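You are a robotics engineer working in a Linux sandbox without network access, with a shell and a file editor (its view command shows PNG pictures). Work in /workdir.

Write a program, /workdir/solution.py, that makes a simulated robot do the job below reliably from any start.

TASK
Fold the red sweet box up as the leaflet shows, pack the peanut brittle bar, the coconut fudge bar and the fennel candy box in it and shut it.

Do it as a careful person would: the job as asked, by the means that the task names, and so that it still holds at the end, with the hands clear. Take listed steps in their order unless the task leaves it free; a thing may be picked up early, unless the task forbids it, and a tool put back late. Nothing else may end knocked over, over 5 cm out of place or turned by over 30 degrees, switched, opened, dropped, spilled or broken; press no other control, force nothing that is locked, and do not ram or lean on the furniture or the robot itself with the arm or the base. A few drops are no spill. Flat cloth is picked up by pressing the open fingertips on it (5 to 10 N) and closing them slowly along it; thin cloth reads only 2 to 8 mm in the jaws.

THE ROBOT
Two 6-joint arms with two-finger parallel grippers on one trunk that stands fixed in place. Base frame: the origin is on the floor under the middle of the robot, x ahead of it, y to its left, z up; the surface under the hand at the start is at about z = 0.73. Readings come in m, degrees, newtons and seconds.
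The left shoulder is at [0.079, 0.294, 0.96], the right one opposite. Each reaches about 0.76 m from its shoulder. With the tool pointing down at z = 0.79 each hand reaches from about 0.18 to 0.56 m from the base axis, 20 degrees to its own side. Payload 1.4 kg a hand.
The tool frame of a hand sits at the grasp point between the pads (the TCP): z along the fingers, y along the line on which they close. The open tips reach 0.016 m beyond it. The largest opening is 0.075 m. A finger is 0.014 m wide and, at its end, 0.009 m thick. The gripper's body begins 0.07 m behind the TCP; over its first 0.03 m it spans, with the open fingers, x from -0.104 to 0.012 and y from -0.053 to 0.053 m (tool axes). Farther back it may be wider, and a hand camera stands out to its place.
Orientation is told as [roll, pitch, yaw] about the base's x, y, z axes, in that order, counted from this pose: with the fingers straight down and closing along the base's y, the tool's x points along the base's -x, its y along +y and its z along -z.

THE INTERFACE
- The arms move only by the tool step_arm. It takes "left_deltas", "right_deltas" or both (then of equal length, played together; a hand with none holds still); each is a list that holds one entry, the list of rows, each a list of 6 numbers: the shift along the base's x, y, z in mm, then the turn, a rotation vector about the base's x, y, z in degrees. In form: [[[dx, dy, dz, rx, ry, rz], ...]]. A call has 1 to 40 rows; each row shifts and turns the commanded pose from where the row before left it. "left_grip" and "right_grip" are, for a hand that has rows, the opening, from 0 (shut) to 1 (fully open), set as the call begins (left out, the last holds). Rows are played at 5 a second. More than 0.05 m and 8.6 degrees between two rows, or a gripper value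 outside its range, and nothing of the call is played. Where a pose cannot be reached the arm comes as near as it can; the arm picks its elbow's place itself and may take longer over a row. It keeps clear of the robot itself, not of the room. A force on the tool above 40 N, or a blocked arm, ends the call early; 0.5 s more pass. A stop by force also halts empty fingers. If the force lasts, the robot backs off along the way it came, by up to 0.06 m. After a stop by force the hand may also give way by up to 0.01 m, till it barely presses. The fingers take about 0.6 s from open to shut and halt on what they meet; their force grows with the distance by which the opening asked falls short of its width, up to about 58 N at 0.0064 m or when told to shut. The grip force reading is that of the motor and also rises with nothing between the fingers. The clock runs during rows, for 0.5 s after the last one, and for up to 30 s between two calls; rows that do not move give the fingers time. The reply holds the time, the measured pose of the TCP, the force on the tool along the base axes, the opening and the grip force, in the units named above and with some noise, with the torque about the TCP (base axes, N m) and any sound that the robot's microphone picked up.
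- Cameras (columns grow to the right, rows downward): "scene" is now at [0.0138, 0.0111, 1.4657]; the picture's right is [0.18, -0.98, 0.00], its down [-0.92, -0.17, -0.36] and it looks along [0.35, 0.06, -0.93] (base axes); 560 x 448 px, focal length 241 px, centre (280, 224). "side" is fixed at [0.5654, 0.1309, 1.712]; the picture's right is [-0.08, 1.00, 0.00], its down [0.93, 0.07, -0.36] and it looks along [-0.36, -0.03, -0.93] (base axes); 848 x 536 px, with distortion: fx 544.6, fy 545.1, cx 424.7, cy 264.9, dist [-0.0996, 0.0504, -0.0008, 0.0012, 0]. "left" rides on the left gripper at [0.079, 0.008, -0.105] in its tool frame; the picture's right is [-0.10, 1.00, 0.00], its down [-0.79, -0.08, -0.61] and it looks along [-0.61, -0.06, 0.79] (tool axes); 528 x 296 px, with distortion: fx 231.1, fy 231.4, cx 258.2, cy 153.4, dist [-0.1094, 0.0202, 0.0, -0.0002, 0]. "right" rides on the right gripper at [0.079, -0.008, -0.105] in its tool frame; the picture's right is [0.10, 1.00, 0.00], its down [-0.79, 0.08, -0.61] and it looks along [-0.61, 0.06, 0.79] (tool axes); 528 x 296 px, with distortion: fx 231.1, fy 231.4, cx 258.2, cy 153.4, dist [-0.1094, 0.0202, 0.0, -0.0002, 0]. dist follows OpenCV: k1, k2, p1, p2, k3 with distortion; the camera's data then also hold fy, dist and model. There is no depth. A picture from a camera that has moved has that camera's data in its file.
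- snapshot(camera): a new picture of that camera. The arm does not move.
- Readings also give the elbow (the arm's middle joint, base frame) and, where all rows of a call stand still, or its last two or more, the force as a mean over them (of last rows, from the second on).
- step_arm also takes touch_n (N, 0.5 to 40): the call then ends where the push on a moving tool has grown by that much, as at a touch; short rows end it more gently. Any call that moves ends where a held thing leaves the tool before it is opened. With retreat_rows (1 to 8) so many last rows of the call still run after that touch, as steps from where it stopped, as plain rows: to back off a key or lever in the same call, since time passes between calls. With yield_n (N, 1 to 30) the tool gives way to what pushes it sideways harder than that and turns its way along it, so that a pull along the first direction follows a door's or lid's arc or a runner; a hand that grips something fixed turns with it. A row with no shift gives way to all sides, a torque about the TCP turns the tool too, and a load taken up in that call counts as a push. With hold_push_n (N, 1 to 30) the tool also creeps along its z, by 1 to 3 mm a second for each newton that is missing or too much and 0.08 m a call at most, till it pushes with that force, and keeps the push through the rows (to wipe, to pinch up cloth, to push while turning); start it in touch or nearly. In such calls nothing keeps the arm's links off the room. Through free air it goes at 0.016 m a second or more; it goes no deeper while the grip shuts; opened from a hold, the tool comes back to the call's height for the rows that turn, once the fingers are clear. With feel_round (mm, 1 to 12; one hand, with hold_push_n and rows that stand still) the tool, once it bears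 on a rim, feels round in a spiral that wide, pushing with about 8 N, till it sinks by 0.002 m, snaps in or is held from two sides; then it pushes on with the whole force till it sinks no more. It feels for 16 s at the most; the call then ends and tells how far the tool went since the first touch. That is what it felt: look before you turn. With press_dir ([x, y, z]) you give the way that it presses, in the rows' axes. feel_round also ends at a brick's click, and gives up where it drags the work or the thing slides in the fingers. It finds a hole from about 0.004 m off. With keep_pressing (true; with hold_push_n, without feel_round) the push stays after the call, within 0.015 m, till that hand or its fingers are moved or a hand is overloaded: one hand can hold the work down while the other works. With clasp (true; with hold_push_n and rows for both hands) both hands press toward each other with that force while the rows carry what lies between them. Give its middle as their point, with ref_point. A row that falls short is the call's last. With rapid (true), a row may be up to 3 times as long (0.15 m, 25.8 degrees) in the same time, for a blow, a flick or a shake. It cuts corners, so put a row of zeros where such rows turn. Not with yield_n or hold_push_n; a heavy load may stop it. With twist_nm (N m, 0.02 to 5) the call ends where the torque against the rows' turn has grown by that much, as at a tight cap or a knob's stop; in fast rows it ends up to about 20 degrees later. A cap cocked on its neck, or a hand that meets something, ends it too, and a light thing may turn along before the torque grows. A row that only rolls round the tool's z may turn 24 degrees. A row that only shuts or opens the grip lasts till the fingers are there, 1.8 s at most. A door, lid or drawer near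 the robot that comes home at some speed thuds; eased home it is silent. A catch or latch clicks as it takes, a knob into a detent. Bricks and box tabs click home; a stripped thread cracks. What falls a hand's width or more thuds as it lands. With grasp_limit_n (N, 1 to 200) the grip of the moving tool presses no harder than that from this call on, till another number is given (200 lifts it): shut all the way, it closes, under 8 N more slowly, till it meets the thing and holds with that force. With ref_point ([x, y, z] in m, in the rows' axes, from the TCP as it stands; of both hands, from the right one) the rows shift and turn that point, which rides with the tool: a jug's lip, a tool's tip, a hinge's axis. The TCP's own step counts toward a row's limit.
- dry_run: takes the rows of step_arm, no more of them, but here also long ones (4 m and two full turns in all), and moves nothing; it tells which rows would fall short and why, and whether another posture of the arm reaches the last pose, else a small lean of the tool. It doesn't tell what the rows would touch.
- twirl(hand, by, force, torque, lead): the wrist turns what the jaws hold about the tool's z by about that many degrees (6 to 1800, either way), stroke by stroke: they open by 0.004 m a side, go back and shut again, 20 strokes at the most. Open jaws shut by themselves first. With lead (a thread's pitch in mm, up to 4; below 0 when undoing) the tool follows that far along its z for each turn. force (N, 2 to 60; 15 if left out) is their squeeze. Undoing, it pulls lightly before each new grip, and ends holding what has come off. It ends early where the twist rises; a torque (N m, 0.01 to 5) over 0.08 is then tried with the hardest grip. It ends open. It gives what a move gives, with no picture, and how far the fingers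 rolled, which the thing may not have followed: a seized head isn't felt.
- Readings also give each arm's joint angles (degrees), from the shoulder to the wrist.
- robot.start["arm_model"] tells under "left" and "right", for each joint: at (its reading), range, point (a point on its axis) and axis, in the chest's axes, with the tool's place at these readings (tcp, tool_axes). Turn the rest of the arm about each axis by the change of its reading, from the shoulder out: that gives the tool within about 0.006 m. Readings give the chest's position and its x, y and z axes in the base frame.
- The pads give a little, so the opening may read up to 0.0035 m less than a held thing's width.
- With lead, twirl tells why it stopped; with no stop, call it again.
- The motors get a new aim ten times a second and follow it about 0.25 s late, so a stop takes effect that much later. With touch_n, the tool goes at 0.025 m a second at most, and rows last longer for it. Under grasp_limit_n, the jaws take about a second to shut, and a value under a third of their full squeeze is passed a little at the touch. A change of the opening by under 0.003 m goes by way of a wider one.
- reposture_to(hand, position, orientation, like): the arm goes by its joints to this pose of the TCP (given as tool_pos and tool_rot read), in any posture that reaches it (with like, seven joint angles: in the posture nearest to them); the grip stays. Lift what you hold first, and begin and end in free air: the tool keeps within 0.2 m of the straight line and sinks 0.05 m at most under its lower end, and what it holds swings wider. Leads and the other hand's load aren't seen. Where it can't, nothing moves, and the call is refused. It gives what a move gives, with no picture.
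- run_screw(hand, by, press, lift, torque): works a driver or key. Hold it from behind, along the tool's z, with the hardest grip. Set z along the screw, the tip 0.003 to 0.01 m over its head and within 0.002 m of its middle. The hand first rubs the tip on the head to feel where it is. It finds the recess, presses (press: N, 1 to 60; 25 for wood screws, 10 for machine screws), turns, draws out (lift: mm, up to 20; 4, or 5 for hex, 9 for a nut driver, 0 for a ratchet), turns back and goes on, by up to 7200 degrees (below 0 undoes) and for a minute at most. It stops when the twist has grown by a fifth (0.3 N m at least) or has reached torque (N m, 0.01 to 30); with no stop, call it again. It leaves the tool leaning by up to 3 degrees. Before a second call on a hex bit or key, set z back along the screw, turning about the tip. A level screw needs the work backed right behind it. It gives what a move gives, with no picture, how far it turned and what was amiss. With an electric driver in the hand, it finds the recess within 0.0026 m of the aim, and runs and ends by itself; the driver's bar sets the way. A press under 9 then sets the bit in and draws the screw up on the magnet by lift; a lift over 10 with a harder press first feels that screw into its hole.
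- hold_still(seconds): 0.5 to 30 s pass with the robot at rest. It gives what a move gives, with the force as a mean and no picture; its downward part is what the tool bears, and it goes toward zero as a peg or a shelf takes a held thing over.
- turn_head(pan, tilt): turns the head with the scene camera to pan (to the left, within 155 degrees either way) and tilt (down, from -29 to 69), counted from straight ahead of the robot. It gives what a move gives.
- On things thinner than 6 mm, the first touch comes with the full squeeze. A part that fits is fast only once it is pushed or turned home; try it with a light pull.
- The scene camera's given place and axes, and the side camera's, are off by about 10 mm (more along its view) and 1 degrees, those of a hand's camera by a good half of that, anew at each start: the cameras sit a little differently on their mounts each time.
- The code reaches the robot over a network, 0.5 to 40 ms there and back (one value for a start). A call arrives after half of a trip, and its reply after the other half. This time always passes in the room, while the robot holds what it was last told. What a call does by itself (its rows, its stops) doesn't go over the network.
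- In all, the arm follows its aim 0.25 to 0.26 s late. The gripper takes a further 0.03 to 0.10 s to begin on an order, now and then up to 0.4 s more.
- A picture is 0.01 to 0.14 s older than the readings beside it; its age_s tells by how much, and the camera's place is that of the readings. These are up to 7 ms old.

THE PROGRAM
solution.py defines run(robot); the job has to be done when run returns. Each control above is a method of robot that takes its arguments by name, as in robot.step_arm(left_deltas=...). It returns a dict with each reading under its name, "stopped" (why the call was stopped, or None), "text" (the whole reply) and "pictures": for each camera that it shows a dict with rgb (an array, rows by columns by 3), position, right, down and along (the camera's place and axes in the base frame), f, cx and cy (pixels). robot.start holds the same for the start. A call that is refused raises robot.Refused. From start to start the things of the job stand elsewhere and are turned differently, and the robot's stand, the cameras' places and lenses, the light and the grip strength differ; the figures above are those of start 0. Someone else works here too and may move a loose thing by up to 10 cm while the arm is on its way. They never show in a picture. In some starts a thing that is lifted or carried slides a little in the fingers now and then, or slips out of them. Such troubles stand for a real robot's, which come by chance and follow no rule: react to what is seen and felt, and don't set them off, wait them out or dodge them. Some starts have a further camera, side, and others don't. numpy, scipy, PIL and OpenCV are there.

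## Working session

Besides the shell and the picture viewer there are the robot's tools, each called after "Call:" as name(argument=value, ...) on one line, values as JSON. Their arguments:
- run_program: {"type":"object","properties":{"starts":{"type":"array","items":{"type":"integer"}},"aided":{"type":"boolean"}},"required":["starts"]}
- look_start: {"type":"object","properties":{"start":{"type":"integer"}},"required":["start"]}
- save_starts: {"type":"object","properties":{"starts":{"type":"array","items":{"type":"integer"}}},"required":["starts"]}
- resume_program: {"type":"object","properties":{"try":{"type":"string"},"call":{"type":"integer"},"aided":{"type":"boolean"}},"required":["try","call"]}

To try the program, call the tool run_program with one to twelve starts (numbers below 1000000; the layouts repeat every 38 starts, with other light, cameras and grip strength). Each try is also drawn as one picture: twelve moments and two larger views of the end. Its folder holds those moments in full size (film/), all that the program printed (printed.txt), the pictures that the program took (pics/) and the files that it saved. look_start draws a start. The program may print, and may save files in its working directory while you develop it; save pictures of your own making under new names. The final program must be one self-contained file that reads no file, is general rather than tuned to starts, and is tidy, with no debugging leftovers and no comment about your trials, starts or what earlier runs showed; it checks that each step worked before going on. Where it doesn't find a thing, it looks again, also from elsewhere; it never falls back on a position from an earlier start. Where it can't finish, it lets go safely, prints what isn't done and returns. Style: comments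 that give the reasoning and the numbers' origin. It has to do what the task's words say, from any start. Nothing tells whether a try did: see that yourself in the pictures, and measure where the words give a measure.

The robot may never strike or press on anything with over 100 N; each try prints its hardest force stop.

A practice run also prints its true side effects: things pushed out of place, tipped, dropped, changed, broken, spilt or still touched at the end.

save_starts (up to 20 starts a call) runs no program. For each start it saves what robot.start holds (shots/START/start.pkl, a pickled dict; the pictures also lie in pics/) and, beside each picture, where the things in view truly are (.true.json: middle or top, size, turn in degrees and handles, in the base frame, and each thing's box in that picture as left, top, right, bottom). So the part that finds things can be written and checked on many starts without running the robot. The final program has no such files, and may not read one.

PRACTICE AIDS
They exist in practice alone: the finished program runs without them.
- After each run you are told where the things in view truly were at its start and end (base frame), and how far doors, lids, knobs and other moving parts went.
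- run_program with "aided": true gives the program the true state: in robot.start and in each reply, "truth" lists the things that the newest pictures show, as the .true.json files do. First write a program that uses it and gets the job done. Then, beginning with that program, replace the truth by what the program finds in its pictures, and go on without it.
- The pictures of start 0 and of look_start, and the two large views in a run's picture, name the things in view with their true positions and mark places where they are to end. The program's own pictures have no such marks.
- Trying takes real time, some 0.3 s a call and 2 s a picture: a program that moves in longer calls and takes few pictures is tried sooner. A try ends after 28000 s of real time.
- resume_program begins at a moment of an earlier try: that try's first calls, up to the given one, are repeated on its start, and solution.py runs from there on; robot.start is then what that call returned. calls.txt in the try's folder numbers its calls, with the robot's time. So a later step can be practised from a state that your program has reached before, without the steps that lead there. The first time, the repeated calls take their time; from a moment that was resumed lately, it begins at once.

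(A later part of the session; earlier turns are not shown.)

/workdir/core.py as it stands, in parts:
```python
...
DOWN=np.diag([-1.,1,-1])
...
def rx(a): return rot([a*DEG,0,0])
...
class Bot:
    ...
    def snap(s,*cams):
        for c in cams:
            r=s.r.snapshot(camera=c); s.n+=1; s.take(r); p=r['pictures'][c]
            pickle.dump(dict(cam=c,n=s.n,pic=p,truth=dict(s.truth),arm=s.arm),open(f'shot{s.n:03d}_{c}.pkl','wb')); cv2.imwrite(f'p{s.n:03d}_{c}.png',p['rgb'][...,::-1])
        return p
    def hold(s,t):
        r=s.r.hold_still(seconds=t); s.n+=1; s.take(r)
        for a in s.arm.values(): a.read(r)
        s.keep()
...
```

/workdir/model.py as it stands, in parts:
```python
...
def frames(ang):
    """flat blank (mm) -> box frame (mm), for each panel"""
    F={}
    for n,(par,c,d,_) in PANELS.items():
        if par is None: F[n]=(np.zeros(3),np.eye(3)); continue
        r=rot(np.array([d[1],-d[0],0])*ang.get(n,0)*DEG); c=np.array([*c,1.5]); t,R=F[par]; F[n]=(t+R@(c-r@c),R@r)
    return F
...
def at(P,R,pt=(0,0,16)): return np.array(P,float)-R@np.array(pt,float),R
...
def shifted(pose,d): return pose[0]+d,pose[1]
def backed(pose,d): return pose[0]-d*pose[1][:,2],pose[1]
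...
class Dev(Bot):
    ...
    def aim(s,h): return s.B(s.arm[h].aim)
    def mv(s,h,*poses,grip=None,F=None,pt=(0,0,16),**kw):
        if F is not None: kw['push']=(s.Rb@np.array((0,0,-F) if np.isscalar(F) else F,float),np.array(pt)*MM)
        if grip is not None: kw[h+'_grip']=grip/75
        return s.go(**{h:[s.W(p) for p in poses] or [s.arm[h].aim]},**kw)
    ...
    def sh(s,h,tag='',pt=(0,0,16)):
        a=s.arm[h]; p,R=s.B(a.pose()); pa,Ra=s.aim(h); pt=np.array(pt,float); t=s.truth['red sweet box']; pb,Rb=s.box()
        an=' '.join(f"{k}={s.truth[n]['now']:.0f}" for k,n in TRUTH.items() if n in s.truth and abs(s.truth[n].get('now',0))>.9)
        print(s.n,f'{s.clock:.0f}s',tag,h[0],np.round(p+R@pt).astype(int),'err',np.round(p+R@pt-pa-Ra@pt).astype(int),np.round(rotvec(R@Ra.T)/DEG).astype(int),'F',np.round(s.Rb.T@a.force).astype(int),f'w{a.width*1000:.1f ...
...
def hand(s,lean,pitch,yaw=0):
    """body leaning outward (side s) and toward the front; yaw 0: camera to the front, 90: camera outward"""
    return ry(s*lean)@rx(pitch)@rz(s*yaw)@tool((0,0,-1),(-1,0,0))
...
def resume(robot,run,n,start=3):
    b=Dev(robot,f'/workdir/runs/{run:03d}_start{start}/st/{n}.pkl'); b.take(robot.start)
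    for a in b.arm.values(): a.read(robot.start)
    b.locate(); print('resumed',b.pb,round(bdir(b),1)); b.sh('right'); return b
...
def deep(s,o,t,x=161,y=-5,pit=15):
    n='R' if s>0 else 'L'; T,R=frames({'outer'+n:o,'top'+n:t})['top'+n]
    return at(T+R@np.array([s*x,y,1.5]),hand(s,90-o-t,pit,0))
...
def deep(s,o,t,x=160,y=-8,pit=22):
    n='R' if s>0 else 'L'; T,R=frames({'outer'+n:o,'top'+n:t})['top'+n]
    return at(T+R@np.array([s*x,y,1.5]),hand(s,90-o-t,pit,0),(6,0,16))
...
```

View /workdir/v/m.png

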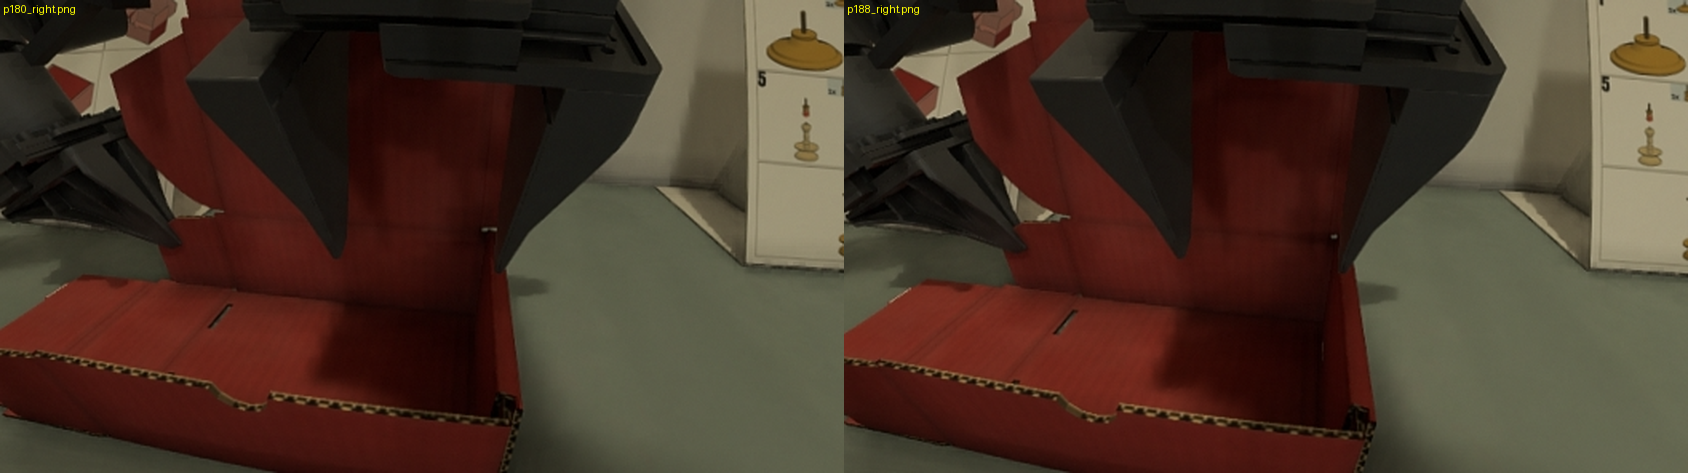

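```bash
cd /workdir; grep -n "V=" -A6 t2.py | head -30; cat vis0.py; ls v | head -50; ls runs/009_start3 | head -30
```

```text
4:V=np.array([(60,297.3),(69,294.8),(75.8,288),(78.3,279),(78.3,240),(83.5,238.5),(83.5,231.5),(138.5,212.5),(138.5,175),(124,153.5),(108,137.5),(95,129.5),(84,127),
5- (90,122.5),(123,119.5),(145.3,106),(145.3,65.5),(142,62.8),(90,62.8),(93.3,60.3),(159.7,60.3),(159.7,56),(228.5,54),(228.5,-54),(159.7,-56),(159.7,-60.3),(93.3,-60.3),
6- (90,-62.8),(142,-62.8),(145.3,-65.5),(145.3,-106),(123,-119.5),(90,-123),(11,-124)],float)
7-skip={18,19,17,25,26,27,12,4,20,24,5}
8-def samples(V):
9-    P=[];N=[];I=[];W=[]
10-    for sx in (1,-1):
import numpy as np, cv2, pickle
from scipy.optimize import least_squares
from scipy.ndimage import map_coordinates
from lib0 import *
class Cam:
    def __init__(s,p):
        s.rgb=p['rgb']; s.h,s.w=s.rgb.shape[:2]
        s.f=np.array([p['f'],p.get('fy',p['f'])]); s.c=np.array([p['cx'],p['cy']])
        s.d=np.array(p.get('dist',[0]*5),float)
        R=np.array([p['right'],p['down'],p['along']]).T; U,_,V=np.linalg.svd(R); s.R=U@V; s.p=np.array(p['position'],float)
    def proj(s,X,R=None,p=None):
        R=s.R if R is None else R; p=s.p if p is None else p
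        Y=(X-p)@R; z=np.maximum(Y[...,2],1e-3); x=Y[...,0]/z;y=Y[...,1]/z; r=np.minimum(x*x+y*y,4)
        k1,k2,p1,p2,k3=s.d; g=1+r*(k1+r*(k2+r*k3))
        return np.stack([x*g+2*p1*x*y+p2*(r+2*x*x),y*g+p1*(r+2*y*y)+2*p2*x*y],-1)*s.f+s.c-OFF
OFF=0.5
def boxT(t):
    a=np.radians(t['yaw']); return np.array([[np.cos(a),-np.sin(a),0],[np.sin(a),np.cos(a),0],[0,0,1]]),np.array([*t['centre'][:2],0.73])
def rect(cam,R,p,sc=2.5,z=0.003,x0=-240,x1=240,y0=-135,y1=305):
    xs=np.arange(x0,x1,1/sc)/1000; ys=np.arange(y1,y0,-1/sc)/1000
    X=np.stack([*np.meshgrid(xs,ys),np.full((len(ys),len(xs)),z)],-1)
    uv=cam.proj(X,R,p).astype(np.float32)
    return cv2.remap(cam.rgb,uv[...,0],uv[...,1],cv2.INTER_CUBIC)
a.png
avg.npy
b.png
cal.pkl
cal18.pkl
dry.pkl
fits.pkl
keep.npy
m.png
m0.png
m1.png
s0.png
s1.png
calls.txt
film
film.png
p003_right.png
p005_right.png
p007_right.png
p009_right.png
p011_right.png
p013_right.png
p015_right.png
p017_right.png
p019_right.png
p021_right.png
p023_right.png
p025_right.png
p027_right.png
p029_right.png
p031_right.png
p033_right.png
p035_right.png
p037_right.png
p039_right.png
p041_right.png
p043_right.png
p045_right.png
p047_right.png
p049_right.png
p052_left.png
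p054_left.png
p056_left.png
```

View /workdir/v/a.png

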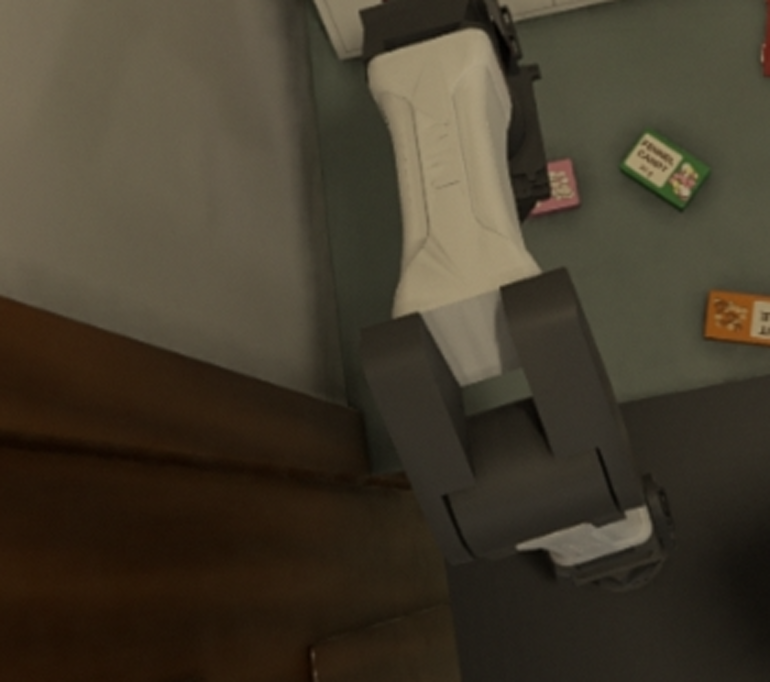

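```bash
cd /workdir; python3 - <<'E'
import numpy as np,cv2
a=np.load('v/avg.npy'); print(a.shape,a.dtype,a.max())
im=np.clip(a*(1 if a.max()>2 else 255)*1.5,0,255).astype(np.uint8)
if im.ndim==3: im=im[...,::-1]
h,w=im.shape[:2]
cv2.imwrite('v/m.png',im[int(h*.45):,int(w*.55):])
E
```

```text
(1760, 960, 3) uint8 242
```

View /workdir/v/m.png

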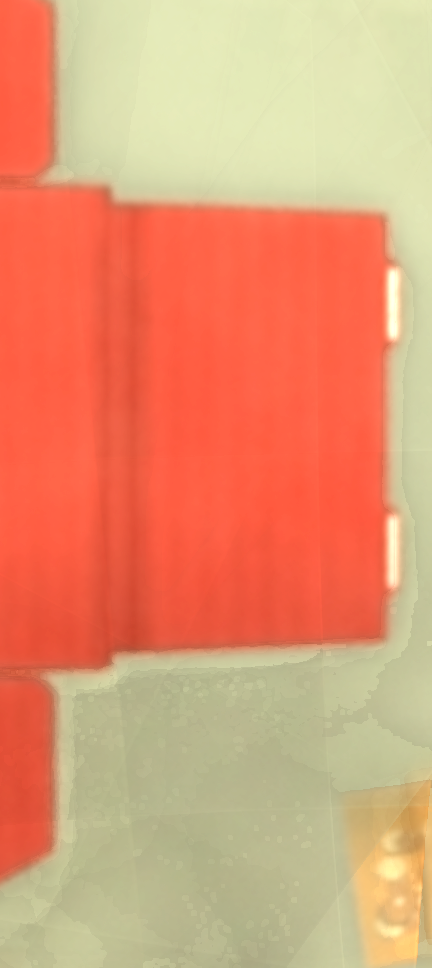

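```bash
cd /workdir; cat > solution.py <<'E'
import sys; sys.path.insert(0,'/workdir')
from model import *
@guard
def run(robot):
    b=resume(robot,68,178); b.lenient=True; h='right'
    def tx(r): print([l for l in r['text'].split('\n') if not l.startswith(('left','right','chest','clock'))][:3])
    e=lambda a:at(frames({'back':a})['back'][0]+frames({'back':a})['back'][1]@(-127,98,1.5),rx(a-90)@hand(-1,24,0,-90))
    tx(b.mv('left',e(87),F=4,step=.003)); b.sh('left','87')
    P=lambda z:at((90,-4,z),hand(1,0,25,0),(6,0,16))
    b.mv(h,P(90),P(10),grip=30); tx(b.mv(h,grip=0,wait=8)); b.sh(h,'low',(6,0,16))
    tx(b.mv(h,P(6),F=10,wait=3)); b.sh(h,'low press',(6,0,16)); tx(b.mv(h,P(10),F=0,grip=30,wait=3)); b.sh(h,'open')
    b.mv(h,P(90))
    b.mv('left',F=0); b.mv('left',grip=24,wait=2); b.mv('left',backed(b.aim('left'),50)); b.sh('left','free'); b.hold(5); b.sh(h)
    b.mv(h,at((60,-25,60),hand(1,-25,15,0)),grip=60); b.snap('right')
E

```

```text
(no output)
```

Call:
resume_program(try="runs/068_start3", call=178, aided=true)

```text
start 3: the program ran to its end; ended at 372 s after 12 calls; force stops 1, the hardest at 40 N; side effects: sweet box right inner is still touched; picture: runs/070_start3/film.png
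truly, at the start (base frame, m): red sweet box middle [0.414, -0.085, 0.731], turned -94.0 degrees; peanut brittle bar middle [0.222, 0.152, 0.738], turned 72.0 degrees; red sweet box inside top [0.418, -0.085, 0.733], turned -94.0 degrees; coconut fudge bar middle [0.377, 0.342, 0.738], turned -89.0 degrees; fennel candy box middle [0.375, 0.215, 0.739], turned -135.0 degrees; red sweet box front wall middle [0.323, -0.079, 0.731], turned to 0.0 degrees (shut 90.0, open 0.0); red sweet box right front ear middle [0.316, -0.195, 0.731], turned to -0.0 degrees (shut 90.0, open 0.0); red sweet box left front ear middle [0.332, 0.037, 0.731], turned to -0.0 degrees (shut 90.0, open 0.0); red sweet box right outer wall middle [0.405, -0.211, 0.731], turned to -0.0 degrees (shut 90.0, open 0.0); red sweet box left outer wall middle [0.422, 0.041, 0.731], turned to -0.0 degrees (shut 90.0, open 0.0); red sweet box right wall top middle [0.403, -0.246, 0.731], turned to 0.0 degrees (shut 90.0, open 0.0); red sweet box back wall middle [0.505, -0.091, 0.731], turned to -0.0 degrees (shut 90.0, open 0.0); red sweet box left wall top middle [0.425, 0.077, 0.731], turned to 0.0 degrees (shut 90.0, open 0.0); red sweet box right inner wall middle [0.4, -0.282, 0.731], turned to 0.0 degrees (shut 90.0, open 0.0); red sweet box right back ear middle [0.496, -0.207, 0.731], turned to 0.0 degrees (shut 90.0, open 0.0); red sweet box left back ear middle [0.512, 0.025, 0.731], turned to 0.0 degrees (shut 90.0, open 0.0)
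truly, at the end (base frame, m): red sweet box middle [0.406, -0.111, 0.731], turned -88.0 degrees; peanut brittle bar middle [0.222, 0.152, 0.738], turned 72.0 degrees; red sweet box inside top [0.41, -0.111, 0.733], turned -88.0 degrees; coconut fudge bar middle [0.377, 0.342, 0.738], turned -89.0 degrees; fennel candy box middle [0.375, 0.215, 0.739], turned -135.0 degrees; red sweet box right front ear middle [0.373, -0.203, 0.765], turned to 87.3 degrees (shut 90.0, open 0.0); red sweet box left lid wing middle [0.486, -0.003, 0.852], turned to 0.4 degrees (shut 90.0, open 0.0); red sweet box right inner wall middle [0.409, -0.211, 0.796], turned to 63.5 degrees (shut 90.0, open 0.0); red sweet box front wall middle [0.344, -0.113, 0.764], turned to 84.2 degrees (shut 90.0, open 0.0); red sweet box left back ear middle [0.467, 0.007, 0.762], turned to 0.8 degrees (shut 90.0, open 0.0); red sweet box right outer wall middle [0.41, -0.224, 0.758], turned to 52.7 degrees (shut 90.0, open 0.0); red sweet box right back ear middle [0.448, -0.199, 0.767], turned to 92.4 degrees (shut 90.0, open 0.0); red sweet box right wall top middle [0.41, -0.243, 0.787], turned to 51.9 degrees (shut 90.0, open 0.0); red sweet box left wall top middle [0.401, 0.05, 0.732], turned to 0.3 degrees (shut 90.0, open 0.0); red sweet box back wall middle [0.471, -0.109, 0.764], turned to 79.3 degrees (shut 90.0, open 0.0); red sweet box left outer wall middle [0.403, 0.015, 0.732], turned to 0.3 degrees (shut 90.0, open 0.0)
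truly, parts that move: red sweet box front wall turns from 90 (shut) to 0 (open) degrees: 0 at the start, 0 to 84.4 on the way, 84.2 at the end; red sweet box right front ear turns from 90 (shut) to 0 (open) degrees: -0 at the start, -0 to 89.7 on the way, 87.3 at the end; red sweet box left front ear turns from 90 (shut) to 0 (open) degrees: -0 at the start, -0 to -0 on the way, -0 at the end; red sweet box right outer wall turns from 90 (shut) to 0 (open) degrees: -0 at the start, -0 to 90.2 on the way, 52.7 at the end; red sweet box left outer wall turns from 90 (shut) to 0 (open) degrees: -0 at the start, -0 to 1.2 on the way, 0.3 at the end; red sweet box right wall top turns from 90 (shut) to 0 (open) degrees: 0 at the start, 0 to 71.1 on the way, 51.9 at the end; red sweet box back wall turns from 90 (shut) to 0 (open) degrees: -0 at the start, -0 to 91.2 on the way, 79.3 at the end; red sweet box left wall top turns from 90 (shut) to 0 (open) degrees: 0 at the start, 0 to 0.3 on the way, 0.3 at the end
resumed [ 0.41 -0.11  0.73] -1.3
178 354s  r [ 90 -17 106] err [-2 -1  2] [0 1 1] F [ 0  2 -2] w30.5/0 front=84 back=92 lid=-2 fearR=90 bearR=90 outerR=90 topR=69 innerR=109 wingR=-2 | box [0 0 2] 0.0 0
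   ik left 2.8 [ 24.  48.  90.  30.  70. 118.]
NOTE 179 {'left hand out of reach, approached as far as the arm can': 'row 1 (row 1: joint 6 at its end (1 is at the shoulder); short by 0.014 m and 4.0 degrees)'}
[]
179 355s 87 l [-126   57   39] err [0 0 0] [0 0 0] F [ 0 -1  0] w1.5/60 front=84 back=92 lid=-2 fearR=90 bearR=90 outerR=90 topR=69 innerR=109 wingR=-2 | box [0 0 2] 0.0 0
[]
181 358s low r [91 -8  8] err [ 1 -4 -2] [-1  0  1] F [ 1 -2  0] w8.2/61 front=84 back=91 lid=-2 fearR=90 bearR=90 outerR=90 topR=70 innerR=110 wingR=-2 | box [0 2 2] 1.0 0
[]
182 360s low press r [90 -7  7] err [ 0 -3  1] [-1  0  1] F [ 1 -3 17] w8.2/60 front=84 back=91 lid=-2 fearR=90 bearR=90 outerR=90 topR=70 innerR=110 wingR=-2 | box [0 2 1] 1.0 0
STOPPED 183 stopped in row 2 (right hand): the force on the tool passed its limit at 40 N (the readings are from after the stop); the commanded pose is now the measured one
['stops so far: 1, the hardest at 40 N', 'stopped in row 2 (right hand): the force on the tool passed its limit at 40 N (the readings are from after the stop); the commanded pose is now the measured one']
183 361s open r [91 -4  6] err [0 0 0] [0 0 0] F [ 1 -1  2] w25.2/0 front=84 back=91 lid=-2 fearR=90 bearR=90 outerR=89 topR=71 innerR=101 wingR=-2 bearL=-1 | box [1 3 2] 2.1 0
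   ik left 4.8 [ 24.  47.  94.  25.  69. 118.]
   ik left 4.5 [ 24.  47.  94.  25.  69. 118.]
187 365s free l [-148   53   83] err [-1 -3 -2] [-1  0  0] F [ 0 -1 -1] w23.5/0 front=84 back=91 lid=-1 fearR=87 bearR=90 outerR=51 topR=51 innerR=64 wingR=-1 | box [2 1 1] 3.5 0
188 371s  r [87 -1 92] err [-3 -3 -1] [0 0 0] F [ 0  0 -2] w25.2/0 front=84 back=91 lid=-1 fearR=87 bearR=90 outerR=51 topR=51 innerR=64 wingR=-1 | box [2 1 1] 3.5 0
```

```bash
cd /workdir
cat > solution.py <<'E'
import sys; sys.path.insert(0,'/workdir')
from model import *
@guard
def run(robot):
    b=resume(robot,68,174); b.lenient=True; h='right'
    def ex(): print('   ',*[b.truth[k]['now'] for k in ('back wall','right outer wall','right wall top','right inner wall')])
    b.mv('left',shifted(b.aim('left'),(0,2,0)),F=(0,1,-6),step=.003); ex()
    for w in (21,17,13): b.mv(h,shifted(b.aim(h),(0,0,-.5)),grip=w,F=1,wait=2); b.sh(h,f'w{w}'); ex()
    for g in (6,9,13,20):
        b.mv(h,grip=0,grasp_limit_n=g,wait=6); b.sh(h,f'g{g}'); ex()
    for g in (9,6,4):
        b.mv(h,grip=0,grasp_limit_n=g,wait=6); b.sh(h,f'g{g}'); ex()
    b.mv(h,grip=30,F=0,wait=3); b.sh(h,'open'); ex()
E

```

```text
(no output)
```

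Call:
resume_program(try="runs/068_start3", call=174, aided=true)

```text
start 3: the program ran to its end; ended at 367 s after 12 calls; force stops 0; side effects: sweet box left back ear is still touched; sweet box right inner is still touched; picture: runs/071_start3/film.png
truly, at the start (base frame, m): red sweet box middle [0.414, -0.085, 0.731], turned -94.0 degrees; peanut brittle bar middle [0.222, 0.152, 0.738], turned 72.0 degrees; red sweet box inside top [0.418, -0.085, 0.733], turned -94.0 degrees; coconut fudge bar middle [0.377, 0.342, 0.738], turned -89.0 degrees; fennel candy box middle [0.375, 0.215, 0.739], turned -135.0 degrees; red sweet box front wall middle [0.323, -0.079, 0.731], turned to 0.0 degrees (shut 90.0, open 0.0); red sweet box right front ear middle [0.316, -0.195, 0.731], turned to -0.0 degrees (shut 90.0, open 0.0); red sweet box left front ear middle [0.332, 0.037, 0.731], turned to -0.0 degrees (shut 90.0, open 0.0); red sweet box right outer wall middle [0.405, -0.211, 0.731], turned to -0.0 degrees (shut 90.0, open 0.0); red sweet box left outer wall middle [0.422, 0.041, 0.731], turned to -0.0 degrees (shut 90.0, open 0.0); red sweet box right wall top middle [0.403, -0.246, 0.731], turned to 0.0 degrees (shut 90.0, open 0.0); red sweet box back wall middle [0.505, -0.091, 0.731], turned to -0.0 degrees (shut 90.0, open 0.0); red sweet box left wall top middle [0.425, 0.077, 0.731], turned to 0.0 degrees (shut 90.0, open 0.0); red sweet box right inner wall middle [0.4, -0.282, 0.731], turned to 0.0 degrees (shut 90.0, open 0.0); red sweet box right back ear middle [0.496, -0.207, 0.731], turned to 0.0 degrees (shut 90.0, open 0.0); red sweet box left back ear middle [0.512, 0.025, 0.731], turned to 0.0 degrees (shut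 90.0, open 0.0)
truly, at the end (base frame, m): red sweet box middle [0.407, -0.107, 0.734], turned -92.0 degrees; peanut brittle bar middle [0.222, 0.152, 0.738], turned 72.0 degrees; red sweet box inside top [0.411, -0.107, 0.735], turned -92.0 degrees; coconut fudge bar middle [0.377, 0.342, 0.738], turned -89.0 degrees; fennel candy box middle [0.375, 0.215, 0.739], turned -135.0 degrees; red sweet box right inner wall middle [0.404, -0.181, 0.774], turned to 84.4 degrees (shut 90.0, open 0.0); red sweet box right outer wall middle [0.403, -0.2, 0.769], turned to 88.3 degrees (shut 90.0, open 0.0); red sweet box right front ear middle [0.368, -0.195, 0.77], turned to 89.4 degrees (shut 90.0, open 0.0); red sweet box left back ear middle [0.468, 0.008, 0.762], turned to 1.6 degrees (shut 90.0, open 0.0); red sweet box right wall top middle [0.403, -0.197, 0.802], turned to 73.0 degrees (shut 90.0, open 0.0); red sweet box right back ear middle [0.436, -0.197, 0.767], turned to 89.5 degrees (shut 90.0, open 0.0); red sweet box left lid wing middle [0.468, 0.0, 0.854], turned to 0.4 degrees (shut 90.0, open 0.0); red sweet box left outer wall middle [0.411, 0.019, 0.731], turned to 1.5 degrees (shut 90.0, open 0.0); red sweet box left wall top middle [0.412, 0.055, 0.732], turned to 0.1 degrees (shut 90.0, open 0.0); red sweet box left inner wall middle [0.413, 0.09, 0.732], turned to 0.3 degrees (shut 90.0, open 0.0); red sweet box front wall middle [0.345, -0.104, 0.766], turned to 84.5 degrees (shut 90.0, open 0.0)
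truly, parts that move: red sweet box front wall turns from 90 (shut) to 0 (open) degrees: 0 at the start, 0 to 85.1 on the way, 84.5 at the end; red sweet box right front ear turns from 90 (shut) to 0 (open) degrees: -0 at the start, -0 to 90.3 on the way, 89.4 at the end; red sweet box left front ear turns from 90 (shut) to 0 (open) degrees: -0 at the start, -0.9 to -0 on the way, -0.9 at the end; red sweet box right outer wall turns from 90 (shut) to 0 (open) degrees: -0 at the start, -0 to 90.3 on the way, 88.3 at the end; red sweet box left outer wall turns from 90 (shut) to 0 (open) degrees: -0 at the start, -0 to 2.3 on the way, 1.5 at the end; red sweet box right wall top turns from 90 (shut) to 0 (open) degrees: 0 at the start, 0 to 93.5 on the way, 73 at the end; red sweet box back wall turns from 90 (shut) to 0 (open) degrees: -0 at the start, -0 to 92.3 on the way, 92.3 at the end; red sweet box left wall top turns from 90 (shut) to 0 (open) degrees: 0 at the start, 0 to 0.1 on the way, 0.1 at the end
18.]
NOTE 175 {'left hand out of reach, approached as far as the arm can': 'row 1 (row 1: joint 6 at its end (1 is at the shoulder); short by 0.041 m and 6.0 degrees)'}
    92.3 89.1 93.4 68.7
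STOPPED 176 stopped in row 3 (right hand): the held thing left the tool; the commanded pose is now the measured one
176 348s w21 r [84 -4 32] err [0 0 0] [0 0 0] F [ 1 -1  0] w20.9/1 front=84 back=92 fearR=89 bearR=90 outerR=89 topR=84 innerR=82 wingR=-3 bearL=2 outerL=2 | box [0 1 5] 0.5 2
    92.3 89.0 83.5 81.9
177 350s w17 r [84 -4 32] err [0 0 1] [0 0 0] F [0 2 3] w18.3/8 front=84 back=92 fearR=89 bearR=90 outerR=89 topR=82 innerR=86 wingR=-3 bearL=2 outerL=2 | box [0 1 5] 0.5 2
    92.3 89.1 81.9 85.9
178 351s w13 r [86 -4 31] err [2 0 1] [0 0 0] F [0 0 5] w15.3/24 front=84 back=92 fearR=89 bearR=90 outerR=89 topR=77 innerR=94 wingR=-3 bearL=2 outerL=2 | box [0 1 4] 0.5 2
    92.3 89.2 76.8 93.7
179 353s g6 r [86 -4 31] err [2 0 0] [0 0 0] F [ 2 -1  5] w15.9/8 front=84 back=92 fearR=89 bearR=90 outerR=89 topR=76 innerR=94 wingR=-3 bearL=2 outerL=2 | box [0 1 4] 0.5 2
    92.3 89.2 76.4 94.1
180 355s g9 r [86 -4 31] err [2 0 0] [0 0 0] F [ 2 -3  4] w15.9/9 front=84 back=92 fearR=89 bearR=90 outerR=89 topR=76 innerR=94 wingR=-3 bearL=2 outerL=2 | box [0 1 4] 0.5 2
    92.3 89.2 76.3 94.4
181 357s g13 r [86 -4 31] err [2 0 0] [0 0 0] F [ 2 -1  4] w15.8/11 front=84 back=92 fearR=89 bearR=90 outerR=89 topR=76 innerR=95 wingR=-3 bearL=2 outerL=2 | box [0 1 4] 0.5 2
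    92.3 89.2 76.2 94.6
182 359s g20 r [86 -4 31] err [2 0 0] [0 0 0] F [1 0 4] w15.0/16 front=84 back=92 fearR=89 bearR=90 outerR=89 topR=76 innerR=95 wingR=-3 bearL=2 outerL=2 | box [0 1 4] 0.5 2
    92.3 89.3 75.8 95.2
183 361s g9 r [86 -4 31] err [2 0 0] [0 0 0] F [ 1 -1  4] w15.0/12 front=84 back=92 fearR=89 bearR=90 outerR=89 topR=76 innerR=96 wingR=-3 bearL=2 outerL=2 | box [0 1 4] 0.5 1
    92.3 89.3 75.6 95.6
184 363s g6 r [86 -4 31] err [2 0 0] [0 0 0] F [ 2 -2  4] w15.4/7 front=84 back=92 fearR=89 bearR=90 outerR=89 topR=75 innerR=96 wingR=-3 bearL=2 outerL=2 | box [0 1 4] 0.5 1
    92.3 89.3 75.4 95.8
185 365s g4 r [86 -4 31] err [2 0 0] [0 0 0] F [ 1 -1  3] w15.4/7 front=84 back=92 fearR=89 bearR=90 outerR=89 topR=75 innerR=96 wingR=-3 bearL=2 outerL=2 | box [0 1 4] 0.5 1
    92.3 89.3 75.3 96.0
186 366s open r [82 -3 31] err [-2  1  0] [0 0 0] F [1 0 2] w30.1/1 front=84 back=92 fearR=89 bearR=90 outerR=88 topR=73 innerR=84 wingR=-3 bearL=2 outerL=2 | box [0 2 4] 0.5 1
    92.3 88.3 73.0 84.4
```

```bash
cd /workdir; cat > t25.py <<'E'
from model import *
import vis0,glob
best=[]
for f in sorted(glob.glob('runs/009_start3/shot*_right.pkl'))[:40]:
    pass
print(len(glob.glob('runs/009_start3/*.pkl')), sorted(glob.glob('runs/009_start3/*.pkl'))[:3])
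import numpy as np
a=np.load('v/avg.npy')
E
python3 t25.py; grep -n "avg" t*.py | head -5; python3 - <<'E'
import numpy as np,cv2
a=np.load('/workdir/v/avg.npy')
im=np.clip(a.astype(float)*1.5,0,255).astype(np.uint8)[...,::-1]
# 4 px/mm, x from 0, y from 305 down
c=im[(305-65)*4:(305+65)*4,60*4:240*4]
c=cv2.resize(c,None,fx=1.8,fy=1.8,interpolation=cv2.INTER_CUBIC)
for x in range(60,240,10): cv2.line(c,(int((x-60)*7.2),0),(int((x-60)*7.2),12),(0,0,0)); cv2.putText(c,str(x),(int((x-60)*7.2),24),0,.35,(0,0,0))
cv2.imwrite('/workdir/v/m.png',c)
E
```

```text
48 ['runs/009_start3/shot003_right.pkl', 'runs/009_start3/shot005_right.pkl', 'runs/009_start3/shot007_right.pkl']
t2.py:63:    im=np.clip(acc[0]/(acc[1][...,None]+1e-9)*1.7,0,255).astype(np.uint8); np.save('v/avg.npy',im)
t25.py:8:a=np.load('v/avg.npy')
```

View /workdir/v/m.png

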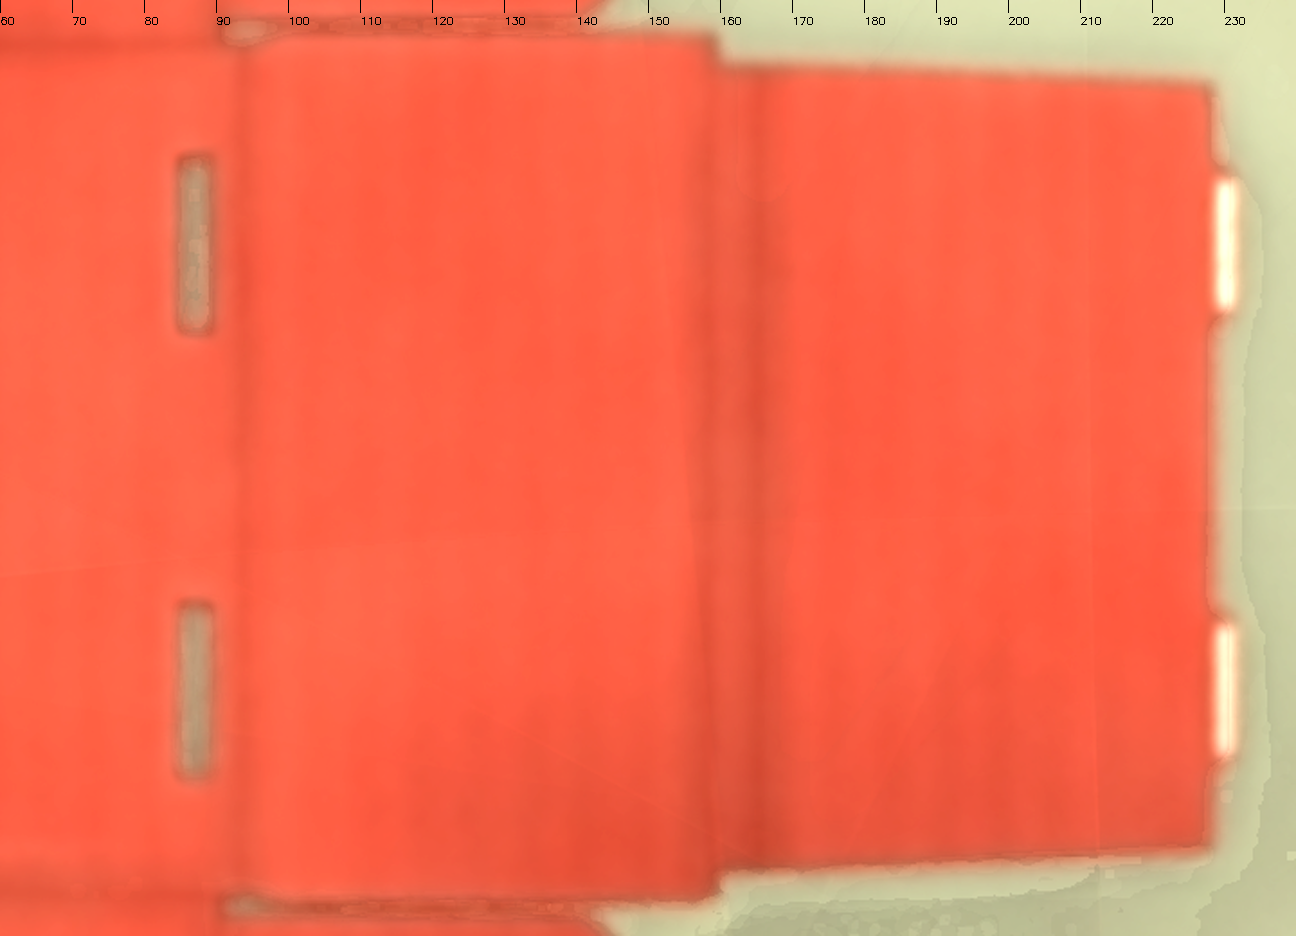

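```bash
cd /workdir
cat > solution.py <<'E'
import sys; sys.path.insert(0,'/workdir')
from model import *
@guard
def run(robot):
    b=resume(robot,68,176); b.lenient=True; h='right'
    def ex(): print('   ',*[b.truth[k]['now'] for k in ('back wall','right outer wall','right wall top','right inner wall')])
    P=lambda z:at((90,-8,z),hand(1,0,25,0),(6,0,16))
    b.mv(h,P(27),grip=0,grasp_limit_n=14,wait=4); b.sh(h,'g14',(6,0,16)); ex()
    for z,F in ((26,12),(25,20),(22,24),(18,26)):
        b.mv(h,P(z),F=F,step=.002,wait=2); b.sh(h,f'F{F}',(6,0,16)); ex()
    b.mv(h,F=0); b.mv(h,grip=30,wait=3); b.sh(h,'open'); ex()
E

```

```text
(no output)
```

Call:
resume_program(try="runs/068_start3", call=176, aided=true)

```text
start 3: the program ran to its end; ended at 361 s after 7 calls; force stops 0; side effects: sweet box lid is still touched; sweet box left back ear is still touched; picture: runs/072_start3/film.png
truly, at the start (base frame, m): red sweet box middle [0.414, -0.085, 0.731], turned -94.0 degrees; peanut brittle bar middle [0.222, 0.152, 0.738], turned 72.0 degrees; red sweet box inside top [0.418, -0.085, 0.733], turned -94.0 degrees; coconut fudge bar middle [0.377, 0.342, 0.738], turned -89.0 degrees; fennel candy box middle [0.375, 0.215, 0.739], turned -135.0 degrees; red sweet box front wall middle [0.323, -0.079, 0.731], turned to 0.0 degrees (shut 90.0, open 0.0); red sweet box right front ear middle [0.316, -0.195, 0.731], turned to -0.0 degrees (shut 90.0, open 0.0); red sweet box left front ear middle [0.332, 0.037, 0.731], turned to -0.0 degrees (shut 90.0, open 0.0); red sweet box right outer wall middle [0.405, -0.211, 0.731], turned to -0.0 degrees (shut 90.0, open 0.0); red sweet box left outer wall middle [0.422, 0.041, 0.731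], turned to -0.0 degrees (shut 90.0, open 0.0); red sweet box right wall top middle [0.403, -0.246, 0.731], turned to 0.0 degrees (shut 90.0, open 0.0); red sweet box back wall middle [0.505, -0.091, 0.731], turned to -0.0 degrees (shut 90.0, open 0.0); red sweet box left wall top middle [0.425, 0.077, 0.731], turned to 0.0 degrees (shut 90.0, open 0.0); red sweet box right inner wall middle [0.4, -0.282, 0.731], turned to 0.0 degrees (shut 90.0, open 0.0); red sweet box right back ear middle [0.496, -0.207, 0.731], turned to 0.0 degrees (shut 90.0, open 0.0); red sweet box left back ear middle [0.512, 0.025, 0.731], turned to 0.0 degrees (shut 90.0, open 0.0)
truly, at the end (base frame, m): red sweet box middle [0.408, -0.112, 0.733], turned -91.0 degrees; peanut brittle bar middle [0.222, 0.152, 0.738], turned 72.0 degrees; red sweet box inside top [0.412, -0.113, 0.734], turned -91.0 degrees; coconut fudge bar middle [0.377, 0.342, 0.738], turned -89.0 degrees; fennel candy box middle [0.375, 0.215, 0.739], turned -135.0 degrees; red sweet box right inner wall middle [0.407, -0.199, 0.767], turned to 95.4 degrees (shut 90.0, open 0.0); red sweet box right outer wall middle [0.407, -0.206, 0.766], turned to 89.6 degrees (shut 90.0, open 0.0); red sweet box right front ear middle [0.371, -0.202, 0.767], turned to 89.5 degrees (shut 90.0, open 0.0); red sweet box left back ear middle [0.468, 0.003, 0.764], turned to -0.4 degrees (shut 90.0, open 0.0); red sweet box right wall top middle [0.406, -0.202, 0.799], turned to 83.9 degrees (shut 90.0, open 0.0); red sweet box left lid wing middle [0.466, -0.006, 0.856], turned to 0.4 degrees (shut 90.0, open 0.0); red sweet box left outer wall middle [0.409, 0.014, 0.732], turned to 0.7 degrees (shut 90.0, open 0.0); red sweet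 box left wall top middle [0.41, 0.049, 0.732], turned to 0.1 degrees (shut 90.0, open 0.0); red sweet box front wall middle [0.346, -0.112, 0.764], turned to 84.5 degrees (shut 90.0, open 0.0); red sweet box left inner wall middle [0.41, 0.085, 0.733], turned to 0.3 degrees (shut 90.0, open 0.0); red sweet box back wall middle [0.466, -0.113, 0.766], turned to 91.2 degrees (shut 90.0, open 0.0)
truly, parts that move: red sweet box front wall turns from 90 (shut) to 0 (open) degrees: 0 at the start, 0 to 85.1 on the way, 84.5 at the end; red sweet box right front ear turns from 90 (shut) to 0 (open) degrees: -0 at the start, -0 to 89.8 on the way, 89.5 at the end; red sweet box left front ear turns from 90 (shut) to 0 (open) degrees: -0 at the start, -0 to -0 on the way, -0 at the end; red sweet box right outer wall turns from 90 (shut) to 0 (open) degrees: -0 at the start, -0 to 90 on the way, 89.6 at the end; red sweet box left outer wall turns from 90 (shut) to 0 (open) degrees: -0 at the start, -0 to 2.2 on the way, 0.7 at the end; red sweet box right wall top turns from 90 (shut) to 0 (open) degrees: 0 at the start, 0 to 93.5 on the way, 83.9 at the end; red sweet box back wall turns from 90 (shut) to 0 (open) degrees: -0 at the start, -0 to 91.2 on the way, 91.2 at the end; red sweet box left wall top turns from 90 (shut) to 0 (open) degrees: 0 at the start, 0 to 0.1 on the way, 0.1 at the end
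resumed [ 0.41 -0.11  0.73] -1.3
176 351s  r [90 -5 28] err [-2 -3 -1] [-1  0  0] F [-1  0  3] w8.2/59 front=84 back=92 fearR=90 bearR=90 outerR=90 topR=70 innerR=110 wingR=-2 | box [0 0 2] 0.0 0
177 352s g14 r [ 90 -11  26] err [ 0 -3 -1] [-1  0  0] F [0 0 4] w8.9/15 front=84 back=92 fearR=90 bearR=90 outerR=90 topR=70 innerR=110 wingR=-2 | box [0 0 2] 0.0 0
    92.3 90.0 70.2 109.9
178 354s F12 r [89 -9 25] err [-1 -1 -1] [0 1 0] F [ 0  1 16] w8.9/16 front=84 back=92 fearR=90 bearR=90 outerR=90 topR=73 innerR=107 wingR=-2 | box [0 0 1] 0.0 0
    92.3 89.9 72.7 107.4
NOTE 179 {'heard': 'click, click'}
SOUND 179 heard: click, click
179 355s F20 r [ 90 -17  12] err [  0  -9 -13] [-2  1  0] F [ 0  4 17] w9.4/12 front=84 back=91 fearR=90 bearR=90 outerR=90 topR=83 innerR=97 wingR=-2 | box [ 0 -1  1] 0.0 0
    91.2 89.7 83.0 97.4
180 357s F24 r [ 90 -22   1] err [  0 -14 -21] [-3  1  0] F [-1  5 16] w9.3/12 front=84 back=91 fearR=90 bearR=90 outerR=90 topR=85 innerR=96 wingR=-2 | box [ 0 -2  2] -0.3 0
    91.2 89.7 84.6 95.8
181 358s F26 r [ 90 -21   1] err [  0 -13 -17] [-3  1  0] F [-2  4 23] w9.5/12 front=84 back=91 fearR=90 bearR=90 outerR=90 topR=85 innerR=96 wingR=-2 | box [ 0 -2  2] 0.0 0
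    91.2 89.7 84.6 95.8
183 361s open r [87 -1 24] err [-3  1  4] [0 1 1] F [-1  0 -2] w30.2/0 front=84 back=91 fearR=90 bearR=90 outerR=90 topR=84 innerR=95 wingR=-2 | box [2 2 3] 0.8 1
    91.2 89.6 83.9 95.4
```

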